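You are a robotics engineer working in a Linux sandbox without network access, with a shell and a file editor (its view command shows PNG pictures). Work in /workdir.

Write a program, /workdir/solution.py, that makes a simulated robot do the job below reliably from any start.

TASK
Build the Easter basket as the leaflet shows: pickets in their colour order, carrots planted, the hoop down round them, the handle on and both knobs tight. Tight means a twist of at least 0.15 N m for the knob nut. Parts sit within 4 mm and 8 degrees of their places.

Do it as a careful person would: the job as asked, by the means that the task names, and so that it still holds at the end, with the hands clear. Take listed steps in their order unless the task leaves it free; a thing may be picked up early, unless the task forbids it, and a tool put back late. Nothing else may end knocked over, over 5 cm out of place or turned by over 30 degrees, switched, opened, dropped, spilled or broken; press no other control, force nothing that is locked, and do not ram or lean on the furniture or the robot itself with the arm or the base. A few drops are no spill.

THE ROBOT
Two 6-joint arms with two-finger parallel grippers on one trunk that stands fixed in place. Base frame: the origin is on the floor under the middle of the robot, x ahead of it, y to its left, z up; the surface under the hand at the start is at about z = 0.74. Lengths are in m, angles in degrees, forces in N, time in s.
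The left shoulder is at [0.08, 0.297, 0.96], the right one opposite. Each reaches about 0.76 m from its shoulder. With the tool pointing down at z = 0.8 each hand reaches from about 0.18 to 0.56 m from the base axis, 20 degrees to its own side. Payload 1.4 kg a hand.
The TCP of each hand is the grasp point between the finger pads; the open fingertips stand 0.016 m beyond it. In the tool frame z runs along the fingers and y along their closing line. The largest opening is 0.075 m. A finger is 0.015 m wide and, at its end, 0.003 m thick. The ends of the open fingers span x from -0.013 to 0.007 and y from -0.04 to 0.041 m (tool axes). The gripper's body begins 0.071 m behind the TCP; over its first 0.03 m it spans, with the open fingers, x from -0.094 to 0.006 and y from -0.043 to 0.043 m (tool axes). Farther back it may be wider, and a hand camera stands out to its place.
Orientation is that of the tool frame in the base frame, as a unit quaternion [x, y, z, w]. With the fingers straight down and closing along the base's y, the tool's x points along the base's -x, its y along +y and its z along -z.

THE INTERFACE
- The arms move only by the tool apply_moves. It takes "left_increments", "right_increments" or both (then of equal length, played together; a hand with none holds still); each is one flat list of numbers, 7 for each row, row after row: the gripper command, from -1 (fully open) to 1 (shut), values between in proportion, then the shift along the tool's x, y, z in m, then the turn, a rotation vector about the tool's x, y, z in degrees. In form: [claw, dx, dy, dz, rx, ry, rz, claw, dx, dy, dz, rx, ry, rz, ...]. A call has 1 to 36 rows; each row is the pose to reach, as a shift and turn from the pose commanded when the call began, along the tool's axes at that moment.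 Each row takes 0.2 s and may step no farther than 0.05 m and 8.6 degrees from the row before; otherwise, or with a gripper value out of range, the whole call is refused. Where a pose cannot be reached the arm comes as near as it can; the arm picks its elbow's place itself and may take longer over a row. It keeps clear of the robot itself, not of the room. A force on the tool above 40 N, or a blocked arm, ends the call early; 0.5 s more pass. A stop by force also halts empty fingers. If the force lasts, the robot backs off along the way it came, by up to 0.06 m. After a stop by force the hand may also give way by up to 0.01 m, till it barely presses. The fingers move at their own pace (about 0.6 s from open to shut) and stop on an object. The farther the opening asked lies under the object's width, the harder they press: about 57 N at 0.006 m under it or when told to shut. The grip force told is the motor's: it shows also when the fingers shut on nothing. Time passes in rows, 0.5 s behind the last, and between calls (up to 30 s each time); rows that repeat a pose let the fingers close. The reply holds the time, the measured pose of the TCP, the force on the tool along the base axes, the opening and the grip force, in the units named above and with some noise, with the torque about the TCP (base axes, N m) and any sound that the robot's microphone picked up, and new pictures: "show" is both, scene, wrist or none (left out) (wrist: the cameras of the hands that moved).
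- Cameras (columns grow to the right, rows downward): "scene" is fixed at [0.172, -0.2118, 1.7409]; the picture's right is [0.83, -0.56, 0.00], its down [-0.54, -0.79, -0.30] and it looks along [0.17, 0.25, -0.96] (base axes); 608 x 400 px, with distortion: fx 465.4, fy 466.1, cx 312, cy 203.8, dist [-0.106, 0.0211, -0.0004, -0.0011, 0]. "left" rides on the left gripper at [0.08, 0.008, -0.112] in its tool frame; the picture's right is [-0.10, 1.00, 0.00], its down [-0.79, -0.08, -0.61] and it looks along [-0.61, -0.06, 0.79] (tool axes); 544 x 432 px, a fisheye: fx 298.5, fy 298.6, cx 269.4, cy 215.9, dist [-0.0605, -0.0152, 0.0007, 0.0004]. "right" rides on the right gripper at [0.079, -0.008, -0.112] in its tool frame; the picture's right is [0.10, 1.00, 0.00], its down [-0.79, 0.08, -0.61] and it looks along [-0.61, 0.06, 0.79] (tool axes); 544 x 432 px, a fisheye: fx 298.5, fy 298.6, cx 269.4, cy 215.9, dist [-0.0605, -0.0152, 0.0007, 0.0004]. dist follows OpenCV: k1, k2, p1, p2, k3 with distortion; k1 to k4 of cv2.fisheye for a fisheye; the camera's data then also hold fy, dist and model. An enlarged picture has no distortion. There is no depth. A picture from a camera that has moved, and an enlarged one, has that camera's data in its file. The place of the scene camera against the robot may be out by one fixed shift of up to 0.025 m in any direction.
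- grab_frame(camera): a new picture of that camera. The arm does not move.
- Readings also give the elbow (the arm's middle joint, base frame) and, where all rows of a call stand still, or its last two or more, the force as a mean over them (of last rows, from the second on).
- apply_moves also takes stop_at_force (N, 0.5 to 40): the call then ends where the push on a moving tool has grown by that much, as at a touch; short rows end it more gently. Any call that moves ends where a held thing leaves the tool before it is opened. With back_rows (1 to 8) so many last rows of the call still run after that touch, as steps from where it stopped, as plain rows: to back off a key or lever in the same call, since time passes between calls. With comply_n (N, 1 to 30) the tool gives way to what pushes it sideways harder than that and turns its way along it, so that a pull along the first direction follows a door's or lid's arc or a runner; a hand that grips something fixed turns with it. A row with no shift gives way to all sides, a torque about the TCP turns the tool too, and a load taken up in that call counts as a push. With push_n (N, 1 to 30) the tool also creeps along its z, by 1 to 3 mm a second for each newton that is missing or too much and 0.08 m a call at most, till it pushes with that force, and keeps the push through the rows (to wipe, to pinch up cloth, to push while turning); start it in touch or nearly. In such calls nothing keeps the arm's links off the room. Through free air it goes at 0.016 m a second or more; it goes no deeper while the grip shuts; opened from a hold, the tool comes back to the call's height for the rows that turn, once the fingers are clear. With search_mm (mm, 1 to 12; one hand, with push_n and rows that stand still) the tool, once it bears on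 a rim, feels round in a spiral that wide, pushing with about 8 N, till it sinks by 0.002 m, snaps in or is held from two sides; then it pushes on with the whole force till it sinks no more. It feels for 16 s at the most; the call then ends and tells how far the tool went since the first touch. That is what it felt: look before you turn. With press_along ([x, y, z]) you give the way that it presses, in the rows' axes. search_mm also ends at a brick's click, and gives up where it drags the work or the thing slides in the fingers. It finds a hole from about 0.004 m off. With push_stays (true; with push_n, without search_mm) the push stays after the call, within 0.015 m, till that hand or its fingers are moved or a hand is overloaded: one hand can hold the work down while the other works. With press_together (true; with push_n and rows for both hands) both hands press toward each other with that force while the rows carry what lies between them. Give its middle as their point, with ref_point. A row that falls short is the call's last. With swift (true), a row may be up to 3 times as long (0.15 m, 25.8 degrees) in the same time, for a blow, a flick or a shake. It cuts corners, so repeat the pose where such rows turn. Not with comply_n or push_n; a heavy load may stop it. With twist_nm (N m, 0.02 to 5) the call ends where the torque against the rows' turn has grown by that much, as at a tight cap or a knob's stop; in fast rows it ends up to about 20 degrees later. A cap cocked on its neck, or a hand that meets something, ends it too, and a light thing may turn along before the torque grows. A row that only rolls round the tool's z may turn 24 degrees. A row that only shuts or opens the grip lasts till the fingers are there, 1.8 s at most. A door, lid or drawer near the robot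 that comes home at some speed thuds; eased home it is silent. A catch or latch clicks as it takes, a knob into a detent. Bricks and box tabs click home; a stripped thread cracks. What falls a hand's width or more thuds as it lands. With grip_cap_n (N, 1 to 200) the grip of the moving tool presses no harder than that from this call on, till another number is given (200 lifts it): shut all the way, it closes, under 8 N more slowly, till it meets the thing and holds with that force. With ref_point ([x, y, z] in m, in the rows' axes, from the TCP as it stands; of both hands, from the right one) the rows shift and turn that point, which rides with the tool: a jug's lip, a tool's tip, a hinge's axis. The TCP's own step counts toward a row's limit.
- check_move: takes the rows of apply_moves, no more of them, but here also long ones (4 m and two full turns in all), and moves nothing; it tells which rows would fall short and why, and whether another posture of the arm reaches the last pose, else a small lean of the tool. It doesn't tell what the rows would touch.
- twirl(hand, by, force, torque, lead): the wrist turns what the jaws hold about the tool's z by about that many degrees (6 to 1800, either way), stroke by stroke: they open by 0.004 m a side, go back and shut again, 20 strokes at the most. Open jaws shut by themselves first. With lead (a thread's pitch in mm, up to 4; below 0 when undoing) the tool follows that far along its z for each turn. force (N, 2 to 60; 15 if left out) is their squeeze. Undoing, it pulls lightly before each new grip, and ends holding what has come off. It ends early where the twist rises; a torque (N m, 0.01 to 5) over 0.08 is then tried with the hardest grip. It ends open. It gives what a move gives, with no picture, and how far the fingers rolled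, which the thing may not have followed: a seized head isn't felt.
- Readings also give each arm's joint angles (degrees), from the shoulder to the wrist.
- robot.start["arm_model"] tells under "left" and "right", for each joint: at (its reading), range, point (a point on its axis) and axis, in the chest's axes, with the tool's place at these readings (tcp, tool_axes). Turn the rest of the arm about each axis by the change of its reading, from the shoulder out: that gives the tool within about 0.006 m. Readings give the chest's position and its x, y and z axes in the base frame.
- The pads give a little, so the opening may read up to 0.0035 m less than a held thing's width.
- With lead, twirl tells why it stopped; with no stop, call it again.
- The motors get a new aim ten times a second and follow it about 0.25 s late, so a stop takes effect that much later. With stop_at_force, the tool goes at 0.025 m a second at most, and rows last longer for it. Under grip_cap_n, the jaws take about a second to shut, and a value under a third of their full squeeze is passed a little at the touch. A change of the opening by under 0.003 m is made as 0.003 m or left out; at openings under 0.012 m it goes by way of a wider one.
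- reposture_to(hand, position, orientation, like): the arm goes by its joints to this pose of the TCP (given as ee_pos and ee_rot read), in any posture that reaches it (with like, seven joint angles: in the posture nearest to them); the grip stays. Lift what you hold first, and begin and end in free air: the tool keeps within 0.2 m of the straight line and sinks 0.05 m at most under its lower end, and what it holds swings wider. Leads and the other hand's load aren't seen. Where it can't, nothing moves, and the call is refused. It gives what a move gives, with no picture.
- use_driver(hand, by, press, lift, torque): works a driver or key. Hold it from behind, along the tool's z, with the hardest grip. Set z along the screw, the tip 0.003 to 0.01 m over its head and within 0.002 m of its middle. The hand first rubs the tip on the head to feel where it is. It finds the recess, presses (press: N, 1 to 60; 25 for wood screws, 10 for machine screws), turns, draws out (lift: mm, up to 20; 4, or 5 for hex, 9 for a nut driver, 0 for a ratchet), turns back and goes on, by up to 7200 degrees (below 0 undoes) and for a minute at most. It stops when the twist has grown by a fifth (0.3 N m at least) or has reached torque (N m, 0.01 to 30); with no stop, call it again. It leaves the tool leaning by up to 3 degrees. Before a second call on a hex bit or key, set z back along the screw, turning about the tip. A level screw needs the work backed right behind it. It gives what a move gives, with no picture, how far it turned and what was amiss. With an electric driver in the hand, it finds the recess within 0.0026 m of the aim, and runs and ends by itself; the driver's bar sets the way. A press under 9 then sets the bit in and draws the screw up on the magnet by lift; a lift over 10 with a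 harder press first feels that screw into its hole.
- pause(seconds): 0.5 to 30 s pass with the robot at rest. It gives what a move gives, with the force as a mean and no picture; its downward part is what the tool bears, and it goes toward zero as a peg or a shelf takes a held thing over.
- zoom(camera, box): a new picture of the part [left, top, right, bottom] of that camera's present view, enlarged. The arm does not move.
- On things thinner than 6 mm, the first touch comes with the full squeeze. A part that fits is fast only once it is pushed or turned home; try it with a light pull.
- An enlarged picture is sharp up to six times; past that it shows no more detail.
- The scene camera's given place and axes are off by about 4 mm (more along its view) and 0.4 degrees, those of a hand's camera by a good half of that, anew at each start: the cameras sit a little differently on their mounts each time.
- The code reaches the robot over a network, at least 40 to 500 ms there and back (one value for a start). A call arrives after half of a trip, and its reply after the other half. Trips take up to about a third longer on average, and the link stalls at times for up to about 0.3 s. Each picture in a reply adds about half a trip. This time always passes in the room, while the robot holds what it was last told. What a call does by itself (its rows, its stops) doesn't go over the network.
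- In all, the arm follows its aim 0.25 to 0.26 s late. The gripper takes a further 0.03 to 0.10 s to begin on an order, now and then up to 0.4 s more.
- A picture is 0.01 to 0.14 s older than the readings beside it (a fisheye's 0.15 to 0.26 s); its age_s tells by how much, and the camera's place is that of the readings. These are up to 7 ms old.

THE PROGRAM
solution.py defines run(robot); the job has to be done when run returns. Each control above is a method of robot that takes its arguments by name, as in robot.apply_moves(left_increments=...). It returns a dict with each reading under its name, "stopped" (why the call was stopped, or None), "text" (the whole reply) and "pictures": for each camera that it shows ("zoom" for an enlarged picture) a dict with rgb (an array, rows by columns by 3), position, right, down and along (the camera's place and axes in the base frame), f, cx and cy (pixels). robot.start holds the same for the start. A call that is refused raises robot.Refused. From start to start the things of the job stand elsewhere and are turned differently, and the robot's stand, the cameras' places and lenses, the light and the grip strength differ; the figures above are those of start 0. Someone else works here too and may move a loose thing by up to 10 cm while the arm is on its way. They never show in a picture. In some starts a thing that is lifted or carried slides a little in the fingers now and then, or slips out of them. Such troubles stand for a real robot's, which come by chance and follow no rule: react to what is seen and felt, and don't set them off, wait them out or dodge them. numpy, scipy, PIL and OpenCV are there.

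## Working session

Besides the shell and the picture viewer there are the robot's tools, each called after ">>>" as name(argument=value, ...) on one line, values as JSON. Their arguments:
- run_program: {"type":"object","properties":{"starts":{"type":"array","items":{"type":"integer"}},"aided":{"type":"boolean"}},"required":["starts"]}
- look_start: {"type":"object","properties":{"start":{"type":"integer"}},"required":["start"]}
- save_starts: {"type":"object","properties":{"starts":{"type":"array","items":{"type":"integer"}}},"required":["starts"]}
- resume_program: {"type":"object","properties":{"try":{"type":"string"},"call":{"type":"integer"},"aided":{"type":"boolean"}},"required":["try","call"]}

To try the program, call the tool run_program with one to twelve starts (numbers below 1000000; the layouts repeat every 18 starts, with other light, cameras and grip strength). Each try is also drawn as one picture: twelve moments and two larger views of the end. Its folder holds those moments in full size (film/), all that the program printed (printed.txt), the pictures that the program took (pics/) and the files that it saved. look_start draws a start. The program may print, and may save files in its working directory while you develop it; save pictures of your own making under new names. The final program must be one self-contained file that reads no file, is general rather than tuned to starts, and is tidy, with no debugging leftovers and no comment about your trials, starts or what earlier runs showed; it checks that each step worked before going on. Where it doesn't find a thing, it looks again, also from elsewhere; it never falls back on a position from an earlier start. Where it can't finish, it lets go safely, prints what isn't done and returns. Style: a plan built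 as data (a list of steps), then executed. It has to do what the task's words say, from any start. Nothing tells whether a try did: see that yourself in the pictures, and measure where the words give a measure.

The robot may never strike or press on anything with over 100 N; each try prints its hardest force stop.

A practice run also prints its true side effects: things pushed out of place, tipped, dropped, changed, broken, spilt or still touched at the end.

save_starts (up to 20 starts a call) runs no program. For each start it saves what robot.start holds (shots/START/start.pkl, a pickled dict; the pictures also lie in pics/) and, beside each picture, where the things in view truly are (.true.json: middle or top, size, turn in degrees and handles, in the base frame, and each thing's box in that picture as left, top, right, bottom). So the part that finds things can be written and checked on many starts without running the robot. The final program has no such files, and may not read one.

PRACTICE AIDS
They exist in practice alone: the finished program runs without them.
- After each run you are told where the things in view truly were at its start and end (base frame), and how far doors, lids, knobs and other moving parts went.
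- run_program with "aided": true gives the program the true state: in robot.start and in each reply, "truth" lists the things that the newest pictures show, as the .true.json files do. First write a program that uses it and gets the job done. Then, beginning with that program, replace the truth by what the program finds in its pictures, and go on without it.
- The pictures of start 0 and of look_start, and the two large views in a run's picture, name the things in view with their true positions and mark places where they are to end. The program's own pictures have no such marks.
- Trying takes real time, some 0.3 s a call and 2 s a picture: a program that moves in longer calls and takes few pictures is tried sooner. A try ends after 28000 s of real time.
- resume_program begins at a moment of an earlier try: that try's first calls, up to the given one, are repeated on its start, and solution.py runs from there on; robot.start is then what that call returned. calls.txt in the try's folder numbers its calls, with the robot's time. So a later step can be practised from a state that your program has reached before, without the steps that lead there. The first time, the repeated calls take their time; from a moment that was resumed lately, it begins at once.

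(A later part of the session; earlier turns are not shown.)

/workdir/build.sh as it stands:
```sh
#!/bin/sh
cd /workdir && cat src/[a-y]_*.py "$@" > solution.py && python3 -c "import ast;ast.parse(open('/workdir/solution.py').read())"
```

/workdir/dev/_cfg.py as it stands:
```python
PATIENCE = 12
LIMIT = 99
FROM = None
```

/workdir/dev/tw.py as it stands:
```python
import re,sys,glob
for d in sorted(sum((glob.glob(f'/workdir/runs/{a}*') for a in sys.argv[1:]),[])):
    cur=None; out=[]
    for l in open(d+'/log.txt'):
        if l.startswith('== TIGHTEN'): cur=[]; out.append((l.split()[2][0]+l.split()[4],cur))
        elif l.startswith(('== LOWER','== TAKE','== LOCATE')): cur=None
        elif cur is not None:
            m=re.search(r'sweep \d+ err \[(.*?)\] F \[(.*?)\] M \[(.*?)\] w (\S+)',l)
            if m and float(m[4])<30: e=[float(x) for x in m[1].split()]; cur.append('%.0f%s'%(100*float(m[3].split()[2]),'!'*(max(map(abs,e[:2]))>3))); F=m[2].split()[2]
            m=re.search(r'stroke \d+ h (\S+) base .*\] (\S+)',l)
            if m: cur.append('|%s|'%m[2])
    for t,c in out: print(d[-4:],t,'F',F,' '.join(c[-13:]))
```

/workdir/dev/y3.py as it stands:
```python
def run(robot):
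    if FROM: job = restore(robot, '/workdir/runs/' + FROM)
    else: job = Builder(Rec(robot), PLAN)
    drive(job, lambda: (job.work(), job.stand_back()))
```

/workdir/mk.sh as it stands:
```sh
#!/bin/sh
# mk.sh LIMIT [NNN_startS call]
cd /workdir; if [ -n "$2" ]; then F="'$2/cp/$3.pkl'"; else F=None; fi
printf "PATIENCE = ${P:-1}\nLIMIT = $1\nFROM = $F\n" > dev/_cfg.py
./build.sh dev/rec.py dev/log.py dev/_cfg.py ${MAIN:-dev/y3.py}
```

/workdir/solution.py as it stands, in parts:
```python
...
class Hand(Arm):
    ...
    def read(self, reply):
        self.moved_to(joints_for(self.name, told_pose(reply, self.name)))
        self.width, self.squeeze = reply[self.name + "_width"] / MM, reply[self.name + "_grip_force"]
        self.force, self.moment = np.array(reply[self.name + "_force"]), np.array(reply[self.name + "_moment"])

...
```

```bash
cd /workdir && P=12 ./mk.sh 99 && awk 'length>130' src/*.py | head; python3 -c "import ast;ast.parse(open('solution.py').read())"; cp -r src bak/ctx19c
```

```text
(no output)
```

>>> run_program(starts=[2120,2121,2124,2125,2131,2132])

```text
start 2120: the program ran to its end; ended at 1737 s after 838 calls; force stops 0; side effects: none; picture: runs/081_start2120/film.png
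truly, at the start (base frame, m): basket base middle [0.454, -0.029, 0.816], turned 117.0 degrees; pink picket middle [0.465, 0.212, 0.791], turned -109.0 degrees; yellow picket middle [0.406, 0.177, 0.791], turned -109.0 degrees; blue picket middle [0.381, 0.241, 0.791], turned -109.0 degrees; lilac picket middle [0.506, 0.198, 0.791], turned -109.0 degrees; lilac picket middle [0.448, 0.163, 0.791], turned -109.0 degrees; blue picket middle [0.423, 0.226, 0.791], turned -109.0 degrees; yellow picket middle [0.365, 0.191, 0.791], turned -109.0 degrees; pink picket middle [0.49, 0.149, 0.791], turned -109.0 degrees; felt carrot middle [0.285, 0.22, 0.798], turned -105.0 degrees; felt carrot middle [0.27, 0.166, 0.798], turned -105.0 degrees; felt carrot middle [0.256, 0.112, 0.798], turned -105.0 degrees; basket hoop middle [0.448, -0.262, 0.747], turned 90.0 degrees; basket handle middle [0.296, -0.107, 0.757], turned -100.0 degrees; knob nut middle [0.207, -0.291, 0.752], turned -153.0 degrees; knob nut middle [0.293, 0.042, 0.752], turned 21.0 degrees
truly, at the end (base frame, m): basket base middle [0.379, -0.205, 0.816], turned 63.0 degrees; pink picket middle [0.361, -0.144, 0.791], turned 63.0 degrees; yellow picket middle [0.41, -0.238, 0.791], turned 63.0 degrees; blue picket middle [0.333, -0.199, 0.791], turned -117.0 degrees; lilac picket middle [0.319, -0.227, 0.791], turned 63.0 degrees; lilac picket middle [0.436, -0.182, 0.791], turned 63.0 degrees; blue picket middle [0.422, -0.21, 0.791], turned 63.0 degrees; yellow picket middle [0.347, -0.172, 0.791], turned -117.0 degrees; pink picket middle [0.394, -0.265, 0.791], turned 63.0 degrees; felt carrot middle [0.379, -0.205, 0.798], turned 152.0 degrees; felt carrot middle [0.397, -0.169, 0.798],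 turned 152.0 degrees; felt carrot middle [0.36, -0.24, 0.798], turned -85.0 degrees; basket hoop middle [0.379, -0.205, 0.811], turned 63.0 degrees; basket handle middle [0.379, -0.205, 0.892], turned -117.0 degrees; knob nut middle [0.414, -0.135, 0.894], turned -59.0 degrees; knob nut middle [0.344, -0.275, 0.894], turned -29.0 degrees
fitted 15 calls 838 real 1968 busy 1380

start 2121: the program ran to its end; ended at 1439 s after 832 calls; force stops 0; side effects: none; picture: runs/081_start2121/film.png
truly, at the start (base frame, m): basket base middle [0.451, -0.052, 0.816], turned -29.0 degrees; pink picket middle [0.509, 0.198, 0.791], turned -88.0 degrees; yellow picket middle [0.468, 0.144, 0.791], turned -88.0 degrees; blue picket middle [0.421, 0.194, 0.791], turned -88.0 degrees; lilac picket middle [0.553, 0.2, 0.791], turned -88.0 degrees; lilac picket middle [0.512, 0.146, 0.791], turned -88.0 degrees; blue picket middle [0.465, 0.196, 0.791], turned -88.0 degrees; yellow picket middle [0.424, 0.142, 0.791], turned -88.0 degrees; pink picket middle [0.555, 0.148, 0.791], turned -88.0 degrees; felt carrot middle [0.283, 0.205, 0.798], turned -83.0 degrees; felt carrot middle [0.29, 0.15, 0.798], turned -83.0 degrees; felt carrot middle [0.297, 0.094, 0.798], turned -83.0 degrees; basket hoop middle [0.436, -0.24, 0.747], turned 11.0 degrees; basket handle middle [0.251, -0.151, 0.757], turned -122.0 degrees; knob nut middle [0.266, -0.286, 0.752], turned 22.0 degrees; knob nut middle [0.266, -0.334, 0.752], turned -173.0 degrees
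truly, at the end (base frame, m): basket base middle [0.401, -0.043, 0.816], turned -51.0 degrees; pink picket middle [0.338, -0.035, 0.791], turned -51.0 degrees; yellow picket middle [0.444, -0.028, 0.791], turned -51.0 degrees; blue picket middle [0.377, -0.083, 0.791], turned -51.0 degrees; lilac picket middle [0.396, -0.107, 0.791], turned -51.0 degrees; lilac picket middle [0.405, 0.02, 0.791], turned -51.0 degrees; blue picket middle [0.424, -0.004, 0.791], turned -51.0 degrees; yellow picket middle [0.357, -0.059, 0.791], turned -51.0 degrees; pink picket middle [0.461, -0.054, 0.791], turned -51.0 degrees; felt carrot middle [0.4, -0.043, 0.798], turned -52.0 degrees; felt carrot middle [0.376, -0.013, 0.798], turned -171.0 degrees; felt carrot middle [0.426, -0.074, 0.798], turned -7.0 degrees; basket hoop middle [0.4, -0.043, 0.811], turned -51.0 degrees; basket handle middle [0.401, -0.043, 0.892], turned -51.0 degrees; knob nut middle [0.351, 0.017, 0.894], turned 140.0 degrees; knob nut middle [0.45, -0.104, 0.894], turned 83.0 degrees
fitted 15 calls 832 real 1500 busy 1228

start 2124: the program ran to its end; ended at 1579 s after 807 calls; force stops 0; side effects: none; picture: runs/081_start2124/film.png
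truly, at the start (base frame, m): basket base middle [0.502, -0.021, 0.816], turned 167.0 degrees; pink picket middle [0.472, 0.298, 0.791], turned -92.0 degrees; yellow picket middle [0.426, 0.248, 0.791], turned -92.0 degrees; blue picket middle [0.384, 0.301, 0.791], turned -92.0 degrees; lilac picket middle [0.516, 0.297, 0.791], turned -92.0 degrees; lilac picket middle [0.47, 0.246, 0.791], turned -92.0 degrees; blue picket middle [0.428, 0.3, 0.791], turned -92.0 degrees; yellow picket middle [0.382, 0.249, 0.791], turned -92.0 degrees; pink picket middle [0.514, 0.245, 0.791], turned -92.0 degrees; felt carrot middle [0.264, 0.226, 0.798], turned -96.0 degrees; felt carrot middle [0.258, 0.171, 0.798], turned -96.0 degrees; felt carrot middle [0.253, 0.115, 0.798], turned -96.0 degrees; basket hoop middle [0.487, -0.214, 0.747], turned -142.0 degrees; basket handle middle [0.332, -0.064, 0.757], turned 73.0 degrees; knob nut middle [0.299, -0.285, 0.752], turned -61.0 degrees; knob nut middle [0.382, 0.107, 0.752], turned 103.0 degrees
truly, at the end (base frame, m): basket base middle [0.396, -0.19, 0.816], turned -104.0 degrees; pink picket middle [0.365, -0.134, 0.791], turned 76.0 degrees; yellow picket middle [0.358, -0.164, 0.791], turned -104.0 degrees; blue picket middle [0.441, -0.185, 0.791], turned 76.0 degrees; lilac picket middle [0.448, -0.155, 0.791], turned 76.0 degrees; lilac picket middle [0.343, -0.225, 0.791], turned -104.0 degrees; blue picket middle [0.35, -0.195, 0.791], turned -104.0 degrees; yellow picket middle [0.434, -0.215, 0.791], turned 77.0 degrees; pink picket middle [0.425, -0.245, 0.791], turned -104.0 degrees; felt carrot middle [0.396, -0.19, 0.798], turned -74.0 degrees; felt carrot middle [0.405, -0.151, 0.798], turned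 166.0 degrees; felt carrot middle [0.386, -0.228, 0.798], turned -44.0 degrees; basket hoop middle [0.396, -0.189, 0.811], turned -103.0 degrees; basket handle middle [0.396, -0.19, 0.892], turned -104.0 degrees; knob nut middle [0.377, -0.266, 0.894], turned 64.0 degrees; knob nut middle [0.414, -0.114, 0.894], turned 120.0 degrees
fitted 15 calls 807 real 1564 busy 1199

start 2125: the program ran to its end; ended at 1510 s after 839 calls; force stops 0; side effects: none; picture: runs/081_start2125/film.png
truly, at the start (base frame, m): basket base middle [0.449, -0.079, 0.816], turned -141.0 degrees; pink picket middle [0.477, 0.19, 0.791], turned -95.0 degrees; yellow picket middle [0.428, 0.142, 0.791], turned -95.0 degrees; blue picket middle [0.389, 0.197, 0.791], turned -95.0 degrees; lilac picket middle [0.52, 0.186, 0.791], turned -95.0 degrees; lilac picket middle [0.472, 0.138, 0.791], turned -95.0 degrees; blue picket middle [0.433, 0.194, 0.791], turned -95.0 degrees; yellow picket middle [0.384, 0.146, 0.791], turned -95.0 degrees; pink picket middle [0.516, 0.134, 0.791], turned -95.0 degrees; felt carrot middle [0.269, 0.158, 0.798], turned -92.0 degrees; felt carrot middle [0.267, 0.102, 0.798], turned -92.0 degrees; felt carrot middle [0.264, 0.047, 0.798], turned -92.0 degrees; basket hoop middle [0.456, -0.267, 0.747], turned -11.0 degrees; basket handle middle [0.295, -0.088, 0.757], turned -88.0 degrees; knob nut middle [0.236, -0.224, 0.752], turned -138.0 degrees; knob nut middle [0.351, -0.377, 0.752], turned -172.0 degrees
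truly, at the end (base frame, m): basket base middle [0.408, -0.046, 0.816], turned -73.0 degrees; pink picket middle [0.354, -0.013, 0.791], turned -73.0 degrees; yellow picket middle [0.454, -0.048, 0.791], turned 107.0 degrees; blue picket middle [0.374, -0.072, 0.791], turned -73.0 degrees; lilac picket middle [0.383, -0.101, 0.791], turned -73.0 degrees; lilac picket middle [0.436, 0.012, 0.791], turned -73.0 degrees; blue picket middle [0.445, -0.018, 0.791], turned -74.0 degrees; yellow picket middle [0.365, -0.042, 0.791], turned -73.0 degrees; pink picket middle [0.463, -0.077, 0.791], turned -73.0 degrees; felt carrot middle [0.408, -0.045, 0.798], turned -72.0 degrees; felt carrot middle [0.396, -0.007, 0.798], turned -132.0 degrees; felt carrot middle [0.42, -0.083, 0.798], turned -12.0 degrees; basket hoop middle [0.409, -0.045, 0.811], turned -73.0 degrees; basket handle middle [0.408, -0.045, 0.892], turned -74.0 degrees; knob nut middle [0.386, 0.029, 0.894], turned -151.0 degrees; knob nut middle [0.431, -0.12, 0.894], turned -62.0 degrees
fitted 15 calls 839 real 1521 busy 1228

start 2131: the program ran to its end; ended at 1563 s after 834 calls; force stops 0; side effects: none; picture: runs/081_start2131/film.png
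truly, at the start (base frame, m): basket base middle [0.477, 0.036, 0.816], turned -24.0 degrees; pink picket middle [0.486, 0.238, 0.791], turned -87.0 degrees; yellow picket middle [0.445, 0.183, 0.791], turned -87.0 degrees; blue picket middle [0.399, 0.233, 0.791], turned -87.0 degrees; lilac picket middle [0.53, 0.24, 0.791], turned -87.0 degrees; lilac picket middle [0.489, 0.186, 0.791], turned -87.0 degrees; blue picket middle [0.443, 0.235, 0.791], turned -87.0 degrees; yellow picket middle [0.402, 0.181, 0.791], turned -87.0 degrees; pink picket middle [0.533, 0.188, 0.791], turned -87.0 degrees; felt carrot middle [0.278, 0.198, 0.798], turned -68.0 degrees; felt carrot middle [0.299, 0.146, 0.798], turned -68.0 degrees; felt carrot middle [0.32, 0.094, 0.798], turned -68.0 degrees; basket hoop middle [0.491, -0.183, 0.747], turned 121.0 degrees; basket handle middle [0.281, -0.074, 0.757], turned -104.0 degrees; knob nut middle [0.291, -0.225, 0.752], turned 56.0 degrees; knob nut middle [0.361, -0.146, 0.752], turned -138.0 degrees
truly, at the end (base frame, m): basket base middle [0.425, 0.032, 0.816], turned -113.0 degrees; pink picket middle [0.406, 0.091, 0.791], turned -113.0 degrees; yellow picket middle [0.459, 0.001, 0.791], turned 67.0 degrees; blue picket middle [0.382, 0.034, 0.791], turned -113.0 degrees; lilac picket middle [0.37, 0.005, 0.791], turned -113.0 degrees; lilac picket middle [0.483, 0.058, 0.791], turned -113.0 degrees; blue picket middle [0.471, 0.029, 0.791], turned -113.0 degrees; yellow picket middle [0.394, 0.062, 0.791], turned -113.0 degrees; pink picket middle [0.445, -0.027, 0.792], turned -113.0 degrees; felt carrot middle [0.409, -0.005, 0.798], turned -83.0 degrees; felt carrot middle [0.441, 0.068, 0.798], turned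 154.0 degrees; felt carrot middle [0.425, 0.032, 0.798], turned -112.0 degrees; basket hoop middle [0.426, 0.031, 0.811], turned -113.0 degrees; basket handle middle [0.425, 0.033, 0.892], turned 66.0 degrees; knob nut middle [0.456, 0.104, 0.894], turned 63.0 degrees; knob nut middle [0.394, -0.039, 0.894], turned -150.0 degrees
fitted 15 calls 834 real 1514 busy 1257

start 2132: the program ran to its end; ended at 1992 s after 1147 calls; force stops 0; side effects: none; picture: runs/081_start2132/film.png
truly, at the start (base frame, m): basket base middle [0.491, 0.006, 0.816], turned 77.0 degrees; pink picket middle [0.516, 0.252, 0.791], turned -90.0 degrees; yellow picket middle [0.472, 0.2, 0.791], turned -90.0 degrees; blue picket middle [0.428, 0.252, 0.791], turned -90.0 degrees; lilac picket middle [0.56, 0.252, 0.791], turned -90.0 degrees; lilac picket middle [0.516, 0.2, 0.791], turned -90.0 degrees; blue picket middle [0.472, 0.252, 0.791], turned -90.0 degrees; yellow picket middle [0.428, 0.2, 0.791], turned -90.0 degrees; pink picket middle [0.56, 0.2, 0.791], turned -90.0 degrees; felt carrot middle [0.363, 0.224, 0.798], turned -90.0 degrees; felt carrot middle [0.363, 0.168, 0.798], turned -90.0 degrees; felt carrot middle [0.363, 0.112, 0.798], turned -90.0 degrees; basket hoop middle [0.448, -0.224, 0.747], turned 96.0 degrees; basket handle middle [0.36, -0.05, 0.757], turned -92.0 degrees; knob nut middle [0.285, 0.11, 0.752], turned 67.0 degrees; knob nut middle [0.304, -0.141, 0.752], turned -101.0 degrees
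truly, at the end (base frame, m): basket base middle [0.434, -0.165, 0.816], turned 79.0 degrees; pink picket middle [0.401, -0.111, 0.791], turned -101.0 degrees; yellow picket middle [0.395, -0.141, 0.791], turned 79.0 degrees; blue picket middle [0.389, -0.172, 0.791], turned -101.0 degrees; lilac picket middle [0.485, -0.127, 0.791], turned -101.0 degrees; lilac picket middle [0.383, -0.202, 0.791], turned -101.0 degrees; blue picket middle [0.479, -0.158, 0.791], turned -100.0 degrees; yellow picket middle [0.474, -0.188, 0.791], turned -101.0 degrees; pink picket middle [0.468, -0.219, 0.791], turned -101.0 degrees; felt carrot middle [0.427, -0.205, 0.798], turned -159.0 degrees; felt carrot middle [0.441, -0.125, 0.798], turned -160.0 degrees; felt carrot middle [0.434, -0.165, 0.798], turned -55.0 degrees; basket hoop middle [0.434, -0.165, 0.811], turned 79.0 degrees; basket handle middle [0.434, -0.166, 0.892], turned 79.0 degrees; knob nut middle [0.42, -0.242, 0.894], turned -45.0 degrees; knob nut middle [0.449, -0.088, 0.894], turned -81.0 degrees
fitted 15 calls 1147 real 2022 busy 1606
```

```bash
cd /workdir; python3 dev/tw.py 081 | cut -c1-150; for s in 2120 2121 2124 2125 2131 2132; do echo "-- $s $(grep worst runs/081_start$s/log.txt | tail -1 | sed 's/np.float64//g')"; grep "Trying\|found at\|confirm" runs/081_start$s/log.txt | cut -c1-140; grep -A14 "is tight" runs/081_start$s/log.txt | grep "see . base" | uniq | awk 'NR<4' | cut -c1-100; done
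```

```text
2120 r5 F 19.9 |-106.5| 3 7 4 8 13 11 29 31 |-106.5| 25 37 |-106.8|
2120 r5 F 19.9 |-107.8| 2 2 5 1 3 10 27 28 35 |-107.9| 42 |-107.7|
2121 r10 F 19.3 10! 6! |131.3| 6 2 4 8 7 12 33 |130.8| 35 |130.6|
2121 l15 F 19.3 14 13 9 |130.4| 19 10 14 29 40 |130.3| 28 47 |130.2|
2124 r5 F 20.2 6 |89.7| 5 6 11 12 8 12 25 33 |89.7| 38 |89.8|
2124 r5 F 20.2 5 |89.2| 9 8 9 8 4 7 19 34 |89.2| 32 |89.1|
2125 r5 F 21. 3! |104.6| 6 7 8 5 10 17 29 41 |104.6| 32 |104.5|
2125 l5 F 21. 6 |102.5| 7 6 9 6 7 16 29 31 |102.5| 38 |102.2|
2131 r10 F 19. 3 5 3 12 9 14 18 |74.5| 17 44 |74.4| 33 |74.6|
2131 l5 F 19. 6! |70.0| 4 5 7 7 6 9! 35! |70.0| 29 35 |70.0|
2132 r5 F 20.3 10 |88.7| 4 7 7 8 5 15 29 32 |88.6| 32 |88.3|
2132 r5 F 20.3 6 |88.3| 6 5 7 6 8 12 20 36 |88.4| 35 |88.5|
-- 2120    worst [0.9 0.7 1.7 3.7 2.4] carrots [(0.7), (0.8), (1.0)] 
   [649] see r base share 0.98/0.98 n 70 moved [ 2.1  0.  -0.3  0.  -0.1 -1.2]
   [649] see r base share 0.98/0.98 n 70 moved [ 1.2  1.5 -0.   0.1 -0.2 -1.2]
   [832] see r base share 0.74/0.74 n 76 moved [ 1.  -9.9  0.4 -0.3  0.3 -5.9]
-- 2121    worst [2.4 0.4 1.3 2.2 2.4] carrots [(1.0), (0.4), (0.4)] 
   [629] see r base share 1.00/1.00 n 23 moved [-2.1  0.6  0.1 -0.  -0.  -2.1]
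   [629] see r base share 1.00/1.00 n 23 moved [-2.2  0.5  0.1 -0.  -0.  -2.1]
   [826] see l base share 0.97/0.97 n 79 moved [-0.5  3.2  0.4 -0.1  0.  -1.9]
-- 2124    worst [1.  1.1 1.6 1.2 1.1] carrots [(0.5), (1.0), (0.4)] 
   [801] see r base share 0.95/0.95 n 99 moved [  1.2  16.3   0.1  -0.1  -0.  -11.4]
-- 2125    worst [0.9 0.6 1.5 3.7 1.4] carrots [(0.6), (0.4), (0.8)] 
   [655] see r base share 0.95/0.96 n 152 moved [-1.6  0.6 -0.   0.  -0.  -0.7]
   [655] see r base share 0.95/0.96 n 152 moved [-1.8  0.4  0.  -0.  -0.  -0.7]
   [833] see l base share 0.90/0.90 n 94 moved [-1.3 -4.   0.4 -0.1  0.   2.9]
-- 2131    worst [1.1 0.5 1.3 3.5 0.6] carrots [(0.5), (0.4), (0.6)] 
   [828] see l base share 0.97/0.97 n 76 moved [ 0.4  4.   0.5 -0.1  0.1 -3.2]
-- 2132    worst [1.  0.7 2.7 6.6 0.9] carrots [(0.5), (0.5), (0.9)] 
Trying again: the hoop is not where it was.
Trying again: the hoop is not where it was.
Trying again: the hoop is not where it was.
Trying again: the hoop is not where it was.
Trying again: the hoop is not where it was.
Trying again: the hoop is not where it was.
Trying again: the hoop is not where it was.
Trying again: the handle is not where it was.
   found at [ 0.362 -0.136  0.757] lean 0  low -0.1
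   [982] see r base share 0.98/0.98 n 161 moved [-0.6 -1.  -0.7  0.2  0.6 -0.5]
   [982] see r base share 0.97/0.97 n 161 moved [-0.2 -0.6 -0.4  0.2  0.6 -0.5]
   [1141] see r base share 0.98/0.98 n 76 moved [ 1.1 12.5 -0.1  0.1 -0.1 -9.6]
```

View /workdir/runs/081_start2132/film.png

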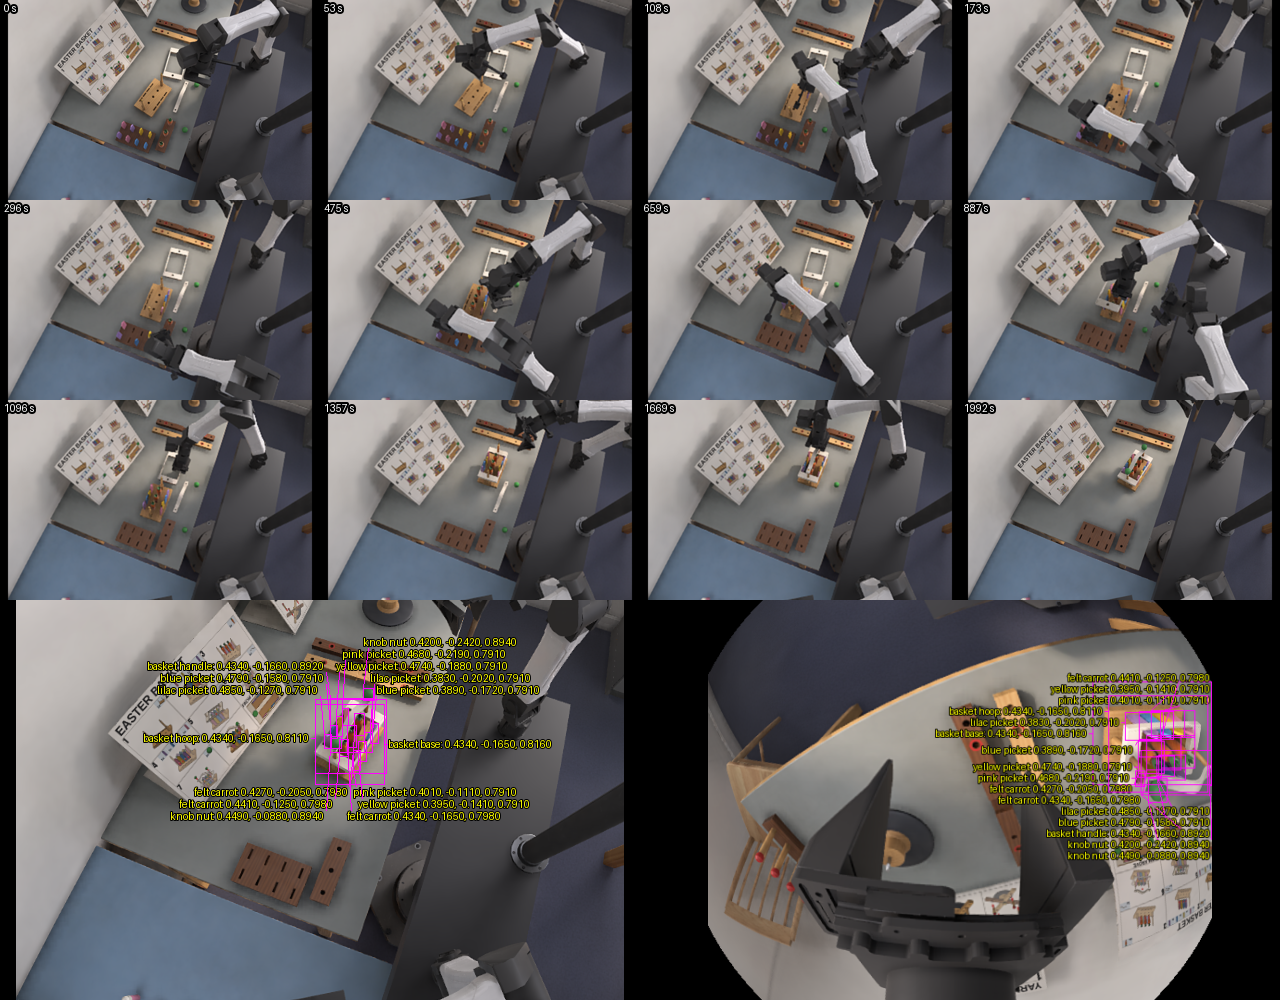

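```bash
cd /workdir && n=$(grep -n "Trying again: the hoop" runs/081_start2132/log.txt | head -1 | cut -d: -f1); sed -n "$((n-14)),$((n+60))p" runs/081_start2132/log.txt | grep -v "rack share\|picket share\|knob nut share\|handle share" | sed 's/  */ /g; s/ M \[[^]]*\]//; s/\[ /[/g; s/ \]/]/g' | cut -c1-130; grep "^==\|Trying\|CHECKP" runs/081_start2132/log.txt | sed -n '/hoop/,/handle/p' | cut -c1-80 | head -70
```

```text
 [508] see r hoop share 0.78/0.91 n 406 moved [0.1 -0.1 0.1 -0.2 -0. 0.]
[509] t892 r glide z163.4 err [1.2 1.9 -0.7 0.4 -0.3 -0.] F [4. 2.8 -0.3] w 3.7 59.0
[510] t893 r glide z167.4 err [2.4 1.2 3.3 0.3 -0.4 -0.5] F [-2.8 -1.4 -1.8] w 3.7 59.2
 [511] see l base share 0.90/0.94 n 325 moved [0.1 0.3 0.5 -0. -0. -0.]
 [511] see l hoop share 0.50/0.62 n 308 moved [-0.2 -0.3 -0.2 -0.4 0.1 0.]
 [511] see l hoop share 0.50/0.61 n 304 moved [-0.3 -0.7 -0.2 -0.5 0.1 0.]
 [512] see l base share 0.89/0.89 n 328 moved [-0.3 0.3 -0.2 -0.1 -0. -0.]
 [512] see l base share 0.89/0.89 n 328 moved [-0.3 0.3 -0.2 -0.1 -0. -0.]
 [512] see l hoop share 0.46/0.51 n 314 moved [0.3 -0.3 -0.8 -0.3 0.1 -0.1]
 [512] see l hoop share 0.37/0.47 n 430 moved [0.9 2.7 5.3 7.7 0. -2.]
Trying again: the hoop is not where it was.
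[513] t895 r glide z194.8 err [1.5 -1.8 0.2 0.2 0. -0.2] F [-4.8 -4. -2.2] w 3.7 59.3
[514] t896 r glide z219.2 err [0.7 -1.8 1.4 0.2 -0.2 -0.4] F [-5.7 -4.6 -2.7] w 3.7 58.9
 [515] see r base share 0.62/0.62 n 170 moved [-1.7 1.2 -0.2 0. -0.4 0.1]
 [515] see r hoop share 0.74/0.87 n 408 moved [0.1 -0. 0. -0.1 -0.1 -0.]
 [515] see r hoop share 0.74/0.87 n 408 moved [0.1 -0. 0. -0.1 -0.1 -0.]
CHECKPOINT 515 fitted 11 real 900
== INSPECT
== NO WITNESS
[516] t898 l travel [0.275 0.063 1.018] err [1.2 1.4 0.6 0.2 -0.1 -0.2] F [1. 0.5 -2.3] w 75.1 0.0
 [517] see l base share 0.91/0.94 n 281 moved [-0.8 1.3 -1. 0. 0.1 0.]
 [517] see l base share 0.91/0.94 n 281 moved [-0.8 1.3 -1. 0. 0.1 0.]
 [518] see l carrot share 0.87/0.87 n 45 moved [0.2 0.4 -0.5 3.1 -2.7 0.]
 [518] see l carrot share 0.92/0.92 n 47 moved [-1.3 -0.2 -0.3 -0.9 1.8 0.]
 [518] see l carrot share 0.95/0.95 n 40 moved [0.1 -0.5 -0.3 -1.1 0.3 -0.]
 worst [0.8 0.4 1.5 3.9 1.1] carrots [np.float64(0.3), np.float64(0.9), np.float64(2.4)] [0.9 3.1 -1. -1.8 0.6 -4.6 5.9 1.2]
== LOWER right hoop None [0.46 -0.2 0.74]
[520] t909 l travel [0.25 0.45 1.] err [0.1 -1.4 0.5 0.2 0.3 -0.3] F [-0.6 1.1 0.6] w 75.1 0.1
[521] t913 r travel [0.411 -0.204 0.775] err [1. 4.5 2.9 0. -0. -0.3] F [-0.1 0.9 0.8] w 3.7 59.3
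 [522] see r base share 0.82/0.82 n 17 moved [-0.3 0.1 -1.5 0.2 0.1 -0.]
 [522] see r hoop share 0.73/0.88 n 407 moved [0. -0.1 0.1 -0. 0. 0.]
 [522] see r hoop share 0.73/0.88 n 406 moved [0.1 -0.1 0.1 -0.1 -0. 0.]
 [522] see r base share 0.82/0.82 n 17 moved [-0.3 0.1 -1.5 0.2 0.1 -0.]
[523] t917 r glide z15.5 err [2.2 -0.3 2.4 0.2 -0.1 -0.4] F [-1.6 -0.1 3.2] w 3.7 59.2
 miss [0. -2.3 -0.4 0.3 0.3]
[525] t919 r grip 18 F [-1. 0.4 0.2] w 19.0 0.4
[526] t921 r glide z51.0 err [1.1 -0.4 -2. -0.1 -0. 0.1] F [2.1 0.3 -3.2] w 19.0 0.2
 [527] see r base share 0.98/0.98 n 85 moved [-0.7 -0.5 0.8 -0.1 -0.1 -0.1]
 [527] see r hoop share 0.91/0.97 n 498 moved [0.7 -0.2 0.4 -0. -0. -0.1]
 [527] see r base share 0.98/0.98 n 86 moved [-0.6 -0.5 0.4 -0. -0.1 -0.1]
== NUDGE yellow picket 3.1
[528] t926 r travel [0.514 -0.017 0.86] err [2.1 -2.7 4. 0.6 -0.3 0.1] F [1.5 0.1 -0.1] w 19.0 0.0
 [529] see r base share 0.96/0.96 n 207 moved [0.9 -0.4 0.6 -0. -0.4 -0.1]
 [529] see r base share 0.96/0.96 n 207 moved [0.9 -0.4 0.6 -0. -0.4 -0.1]
[530] t928 r glide z104.6 err [1.4 -0.5 0.7 0.3 -0.3 -0.2] F [1. 0.1 1.2] w 19.0 0.0
 [531] see r base share 0.98/0.98 n 68 moved [0. 0.8 0.5 0. -0.2 0.3]
[532] t930 r glide z89.0 err [0.9 -0.1 -0.1 0. -0.1 -0.1] F [-8.9 -5.6 -0.8] w 19.0 0.0
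[533] t932 r glide z89.1 err [0.8 0.2 -3.2 -0.3 -0. 0.1] F [5.7 2.7 0.5] w 19.0 0.1
[535] t934 r grip 19 F [-3.9 -1.3 -0.8] w 19.0 0.0
[536] t936 r glide z117.9 err [2.9 -0.1 -1.4 0.2 0.2 -0.4] F [-1.7 -0.4 -0.4] w 19.0 0.1
 [537] see r base share 0.97/0.97 n 70 moved [-0.3 1.2 0. 0.1 -0.1 0.1]
== TAKE right hoop tilt 20 [ 0.448 -0.232  0.739]
== LOWER right hoop base [0.471 0.015 0.805]
Trying again: the hoop is not where it was.
CHECKPOINT 515 fitted 11 real 900
== INSPECT
== NO WITNESS
== LOWER right hoop None [ 0.46 -0.2   0.74]
== NUDGE yellow picket 3.1
== NUDGE blue picket 5.9
== NUDGE yellow picket 10.7
== TAKE right hoop tilt 20 [ 0.462 -0.2    0.74 ]
== LOWER right hoop base [0.472 0.018 0.805]
Trying again: the hoop is not where it was.
CHECKPOINT 584 fitted 11 real 989
== INSPECT
== NO WITNESS
== LOWER right hoop base [0.472 0.019 0.805]
Trying again: the hoop is not where it was.
CHECKPOINT 600 fitted 11 real 1018
== INSPECT
== NO WITNESS
== LOWER right hoop base [0.473 0.019 0.805]
Trying again: the hoop is not where it was.
CHECKPOINT 620 fitted 11 real 1051
== INSPECT
== NO WITNESS
== LOWER right hoop None [ 0.46 -0.2   0.74]
== TAKE right hoop tilt 20 [ 0.462 -0.201  0.74 ]
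== LOWER right hoop base [0.473 0.019 0.805]
Trying again: the hoop is not where it was.
CHECKPOINT 664 fitted 11 real 1113
== INSPECT
== NO WITNESS
== LOWER right hoop None [ 0.46 -0.2   0.74]
== NUDGE yellow picket 2.7
== TAKE right hoop tilt 20 [ 0.462 -0.201  0.74 ]
== LOWER right hoop base [0.474 0.02  0.805]
Trying again: the hoop is not where it was.
CHECKPOINT 706 fitted 11 real 1173
== INSPECT
== NO WITNESS
== LOWER right hoop base [0.474 0.02  0.805]
Trying again: the hoop is not where it was.
CHECKPOINT 726 fitted 11 real 1205
== INSPECT
== NO WITNESS
== LOWER right hoop base [0.475 0.02  0.805]
== INSPECT
CHECKPOINT 758 fitted 12 real 1256
== TAKE right base tilt 10 [0.476 0.019 0.741]
== LOWER right base None [ 0.456 -0.184  0.74 ]
== INSPECT
== TAKE right handle tilt 0 [ 0.368 -0.054  0.74 ]
```

```bash
cd /workdir && wc -l src/*.py && cat src/z_main.py && cat build.sh && cat src/i_job.py
```

```text
   221 src/a_geometry.py
   203 src/b_parts.py
   411 src/c_sight.py
    55 src/d_arm.py
   234 src/e_belief.py
   260 src/f_hand.py
   226 src/g_cell.py
   188 src/h_plan.py
   236 src/i_job.py
   354 src/j_hands.py
   305 src/k_build.py
    13 src/z_main.py
  2706 total


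def run(robot):
    builder = Builder(robot, PLAN)
    try:
        builder.work()
    except Exception as error:
        print(f"Stopped by {error!r}.")
    builder.stand_back()
    undone = [PLAN[k].title for k in builder.undone()]
    print(f"Not done: {', '.join(undone)}." if undone else "The basket is built.")
    if builder.doubted:
        print(f"The last look did not confirm: {', '.join(goal.kind.name for goal in builder.doubted)}.")
#!/bin/sh
cd /workdir && cat src/[a-y]_*.py "$@" > solution.py && python3 -c "import ast;ast.parse(open('/workdir/solution.py').read())"


# ---------------------------------------------------------------- the work

class Lost(Trouble):
    """A thing is not where it was believed to be."""

    def __init__(self, thing):
        super().__init__(f"the {thing.name} is not where it was")
        thing.found = False


SEATED = doubt((0.4, 0.4, 0.4), (1.5, 1.5, 1.0))
LOOKOUTS = ((0.30, 0.23, 0, -5), (0.30, 0.04, -15, -5), (0.42, 0.12, -10, 12))
SPARE_LOOKOUTS = ((0.36, 0.30, -60, 10), (0.34, -0.02, 30, 10), (0.45, 0.2, -90, 20), (0.27, 0.12, -70, 0))
KIT_AREA = (np.linalg.norm(AREA, axis=-1) < 0.7) & (abs(AREA[..., 1] + 0.04) < 0.42)
SUPPORT = {True: 1, None: 0, False: -1}


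class Finder:
    """Finds the things of the kit, at first and whenever one has got away."""

    def __init__(self, robot):
        self.cell = cell = Cell(robot)
        self.hands = list(cell.hands.values())
        self.loose = [cell.add(kind) for kind in ("base", "picket rack", "carrot rack", "hoop", "handle", "knob nut", "knob nut")]
        self.base, self.picket_rack, self.carrot_rack = self.loose[:3]
        self.pickets = [cell.add(colour + " picket") for colour in COLOURS * 2]
        self.carrots = [cell.add("carrot") for _ in RACK_HOLES]
        self.rack_slots = [Seat(self.picket_rack, at, [12.7]) for at in RACK_SLOTS]
        self.rack_holes = [Seat(self.carrot_rack, at, [12.7]) for at in RACK_HOLES]
        self.goals = []
        for thing, seat in zip(self.pickets + self.carrots, self.rack_slots + self.rack_holes):
            self.settle(thing, seat)

    @staticmethod
    def settle(thing, seat, offset=np.eye(4)):
        thing.put(seat.host, seat.at @ offset, SEATED)
        thing.seat = seat

    def partner(self, hand):
        return self.hands[hand is self.hands[0]]

    def rise(self, hand):
        """Straight up, till the hand and what it holds are above the whole kit."""
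        low = carry(hand.pose(), hand.body().corners)[:, 2].min()
        for height in np.diff(np.linspace(0, max(TABLE + 0.2 - low, 0), 3)):
            if height > 5 * MM:
                hand.glide(hand.raised(hand.pose(), height), 12 * MM)

    def scene_views(self, middles, size):
        for hand in self.hands:
            self.rise(hand)
            hand.park()
        for middle in middles:
            yield self.cell.view("scene", np.r_[middle[:2], TABLE] + ring(size / 2, 0))

    def lookout_views(self, lookouts, hands, high=False):
        for hand in hands:
            for x, y, yaw, tilt in lookouts:
                tool = shift(x, y * hand.side, 0.97) @ grasp_frame(yaw * hand.side, tilt)
                try:
                    hand.travel(hand.raised(tool, 0.07 * bool(high or hand.held())), None if hand.held() else 75)
                except Trouble:
                    continue
                yield self.wide_view(hand)
            hand.park()

    def wide_view(self, hand):
        view = self.cell.view(hand.name)
        if not hand.held():
            self.cell.measure_fingers(view)
        self.cell.check_bearings(view)
        return view

    def take_in(self, view, support):
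        """Look for the loose things that are still missing; for the others, count whether a hand's view bears them out."""
        for thing in sorted(self.loose, key=lambda t: not t.found):
            if thing.found:
                support[thing] += SUPPORT[self.cell.measure(view, thing)] * (view.camera != "scene")
            elif self.cell.spot(view, thing, KIT_AREA, thing.kind.rests[:1]):
                support[thing] = 0
            for rider in self.cell.riders(thing):
                rider.found = thing.found

    def sort_pickets(self, view, colours):
        """Add what a view shows of each colour over each slot of the rack. Returns the least of it for any picket's slot."""
        back = inverse(self.cell.cameras[view.camera].pose())
        tops = np.array([carry(back @ seat.pose(), block((-6, 0, 6), (0,), (68, 74, 80)) * MM) for seat in self.rack_slots])
        colours += [(sampled(view.painted(c), view.project(tops)) * view.shows(tops)).mean(1) for c in COLOURS * 2]
        colours *= self.picket_rack.found
        rows, slots = linear_sum_assignment(-colours)
        for picket, slot in zip(self.pickets, slots):
            self.settle(picket, self.rack_slots[slot])
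        return colours[rows, slots].min()

    def survey(self):
        """Find everything, and let both arms learn their errors from it."""
        colours, support, sorting = np.zeros((8, 8)), collections.Counter(), 0.0
        usual = self.scene_views([(0.42, y) for y in (0.15, -0.03, -0.21)], 0.5), self.lookout_views(LOOKOUTS, self.hands[::-1])
        for views in (itertools.chain(*usual), self.lookout_views(SPARE_LOOKOUTS, self.hands)):
            for view in views:
                self.take_in(view, support)
                sorting = self.sort_pickets(view, colours)
            for thing in self.loose:
                thing.found &= support[thing] >= 0
            missing = [thing.name for thing in self.loose if not thing.found]
            if not missing and sorting > 0.7:
                break
        if missing:
            raise Trouble("not found: " + ", ".join(missing))
        self.cell.note_ground(*self.loose)

    def free_seats(self, thing):
        """The empty slots or holes that the thing would go into."""
        family = next((group for group in (self.pickets, self.carrots) if thing in group), [thing])
        seats = self.rack_slots if thing in self.pickets else self.rack_holes if thing in self.carrots else []
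        seats = seats + [goal for goal in self.goals if goal.kind in [t.kind for t in family]]
        return [seat for seat in seats if self.occupant(seat) in (None, thing)]

    def occupant(self, seat):
        return next((thing for thing in self.cell.things if thing.seat is seat), None)

    def near_views(self, point):
        for hand in self.hands:
            if np.linalg.norm((hand.pose()[:3, 3] - point)[:2]) < 0.25:
                self.rise(hand)
                yield self.wide_view(hand)

    def views_of(self, thing, middle):
        """Two slanting views from close by."""
        x, y = middle[0], abs(middle[1])
        lookouts = [(np.clip(x - 0.06, 0.27, 0.5), y - 0.06 * side, 45 * side, 0) for side in (-1, 1)]
        return self.lookout_views(lookouts, [self.hands[int(middle[1] < 0)]], high=thing.shape.size > SMALL)

    def search(self, thing, last):
        """Look for a thing on the table and in the seats, from one place after another, till a second view bears it out."""
        distance, hands = np.linalg.norm(AREA - last[:2], axis=-1), sorted(self.hands, key=lambda hand: -hand.side * last[1])
        views = self.near_views(last), self.scene_views([last], 0.36), self.lookout_views(LOOKOUTS + SPARE_LOOKOUTS, hands)
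        for k, view in enumerate(itertools.chain(*views)):
            self.measure_rest(view, thing)
            verdict = thing.found and self.cell.measure(view, thing)
            if verdict:
                break
            if verdict is False:
                thing.found, allowed = False, distance < 0.15 + 0.04 * k + 0.3 * thing.fallen
                rests = thing.kind.rests[:1 if thing in self.loose and not thing.fallen and k < 5 else None]
                self.cell.spot(view, thing, allowed, rests, self.free_seats(thing))
        return thing.found

    def trace(self, thing, last):
        """Find a thing that may have fallen onto others, however it lies, from several views together."""
        cell, poll = self.cell, Poll(thing.kind, self.cell.floor(thing))
        views, aim = itertools.chain(self.near_views(last), self.scene_views([last], 0.6)), None
        for _ in range(4):
            for view in views:
                self.measure_rest(view, thing)
                poll.add(view, cell.cameras[view.camera].pose(), cell.votes(view, thing))
            at, share = poll.winner()
            thing.put(None, at, np.zeros((6, 6)))
            thing.found = share > 0.2
            last = thing.middle() if thing.found else last
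            if aim is not None and np.linalg.norm(last - aim) < 0.05:
                break
            views, aim = self.views_of(thing, last), last
        if not thing.found:
            return False
        thing.found, flat = False, thing.kind.laid_down(at)
        seats = [seat for seat in self.free_seats(thing) if np.linalg.norm((seat.pose()[:3, 3] - last)[:2]) < 0.03]
        if abs(carry(flat, thing.shape.corners) - thing.corners()).max() < 8 * MM:
            thing.put(None, flat, doubt_at(pose(flat[:3, :3]), (3, 3, 0.2), (0.05, 0.05, 4)))
            thing.found = bool(cell.measure(view, thing) or thing.shape.size < SMALL)
        elif not (cell.spot(view, thing, 0 * KIT_AREA, (), seats) and poll.gathered(thing.pose()) > 0.9 * poll.gathered(at)):
            thing.put(None, at, doubt_at(shift(*-thing.shape.middle), 2, 4))
            thing.askew = thing.found = bool(cell.measure(view, thing) or thing.shape.size < SMALL)
            thing.fallen |= thing.askew
        return thing.found

    def locate(self, thing):
        """Find a thing again that is not where it was."""
        last, ways = thing.middle(), [self.search] + [self.trace] * (thing not in self.loose[:3])
        thing.put(None, thing.pose(), np.zeros((6, 6)))
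        if not any(way(thing, last) for way in ways[::-1 if thing.fallen and thing.shape.size < SMALL else 1]):
            raise Trouble(f"the {thing.name} is nowhere to be seen")
        thing.false_alarms += np.linalg.norm(thing.middle() - last) < 5 * MM
        if not thing.seat and not thing.askew:
            self.cell.note_ground(thing)

    def measure_rest(self, view, *known):
        """Measure all that stands on the table, but for these things."""
        for thing in self.loose:
            if thing.found and thing.parent is None and thing not in known:
                self.cell.measure(view, thing)

    def call_witness(self, worker, marks, *bound_for):
        """Bring the idle hand to where its camera sees the marks from another side, clear of the poses that the worker
        is bound for; None if there is no such place."""
        hand = self.partner(worker)
        if hand.held():
            return None
        middle, cloud, things, options = marks.mean(0), self.cell.scenery(hand), cKDTree(self.cell.scenery(worker)), []
        berth, margin = np.vstack([worker.berth(tool) for tool in (worker.pose(), *bound_for)]), 3 * MM
        first = unit((middle - self.cell.cameras[worker.name].pose()[:3, 3]) * (1, 1, 0))
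        for yaw, dip, distance in itertools.product(range(0, 360, 15), (15, 25, 35, 45), (0.25, 0.3, 0.35, 0.42)):
            sight = (about("z", yaw) @ about("y", dip))[:3, 0]
            eye, frame = middle - distance * sight, grasp_frame(yaw, 68 - dip)
            tool = shift(*eye) @ frame @ shift(*-self.cell.mounts[hand.name][:3, 3])
            options.append((abs(sight @ first) + dip / 80 + 2 * distance, eye, tool))
        slack = hand.slack(np.array([tool for _, _, tool in options]))
        for _, eye, tool in sorted(itertools.compress(options, slack > 4), key=lambda option: option[0]):
            rays = np.linspace(marks + (eye - marks) * 0.12, middle + (eye - middle) * 0.5, 30).reshape(-1, 3)
            if (hand.room(open_hand(75), tool, cloud, 50 * MM) > 45 * MM and things.query(rays)[0].min() > 12 * MM
                    and hand.room(open_hand(75), tool, berth, 60 * MM, floor=0) > margin
                    and worker.room(open_hand(round(worker.width)), worker.pose(), rays) > 5 * MM):
                with contextlib.suppress(Trouble):
                    hand.travel(tool, 75)
                    nearer = shift(*unit(tool[:3, 3] - middle) * 6 * MM)
                    if not any(worker.barred(nearer @ goal) for goal in bound_for):
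                        return hand
                margin += 10 * MM
        hand.park()
        return None

    def look(self, hand, *things, marks=None):
        """Measure things with a hand's camera, enlarged on the marks if there are any. Raises if one is gone."""
        things, seen = [thing for thing in things if thing], [None]
        if marks is not None:
            view = self.cell.view(hand.name, marks)
            seen = [self.cell.measure(view, thing) for thing in things]
        if marks is None or False in seen:
            view = self.wide_view(hand)
            seen = [self.cell.measure(view, thing) for thing in things]
            self.measure_rest(view, *things)
        if False in seen:
            raise Lost(things[seen.index(False)])
        return all(seen)
```

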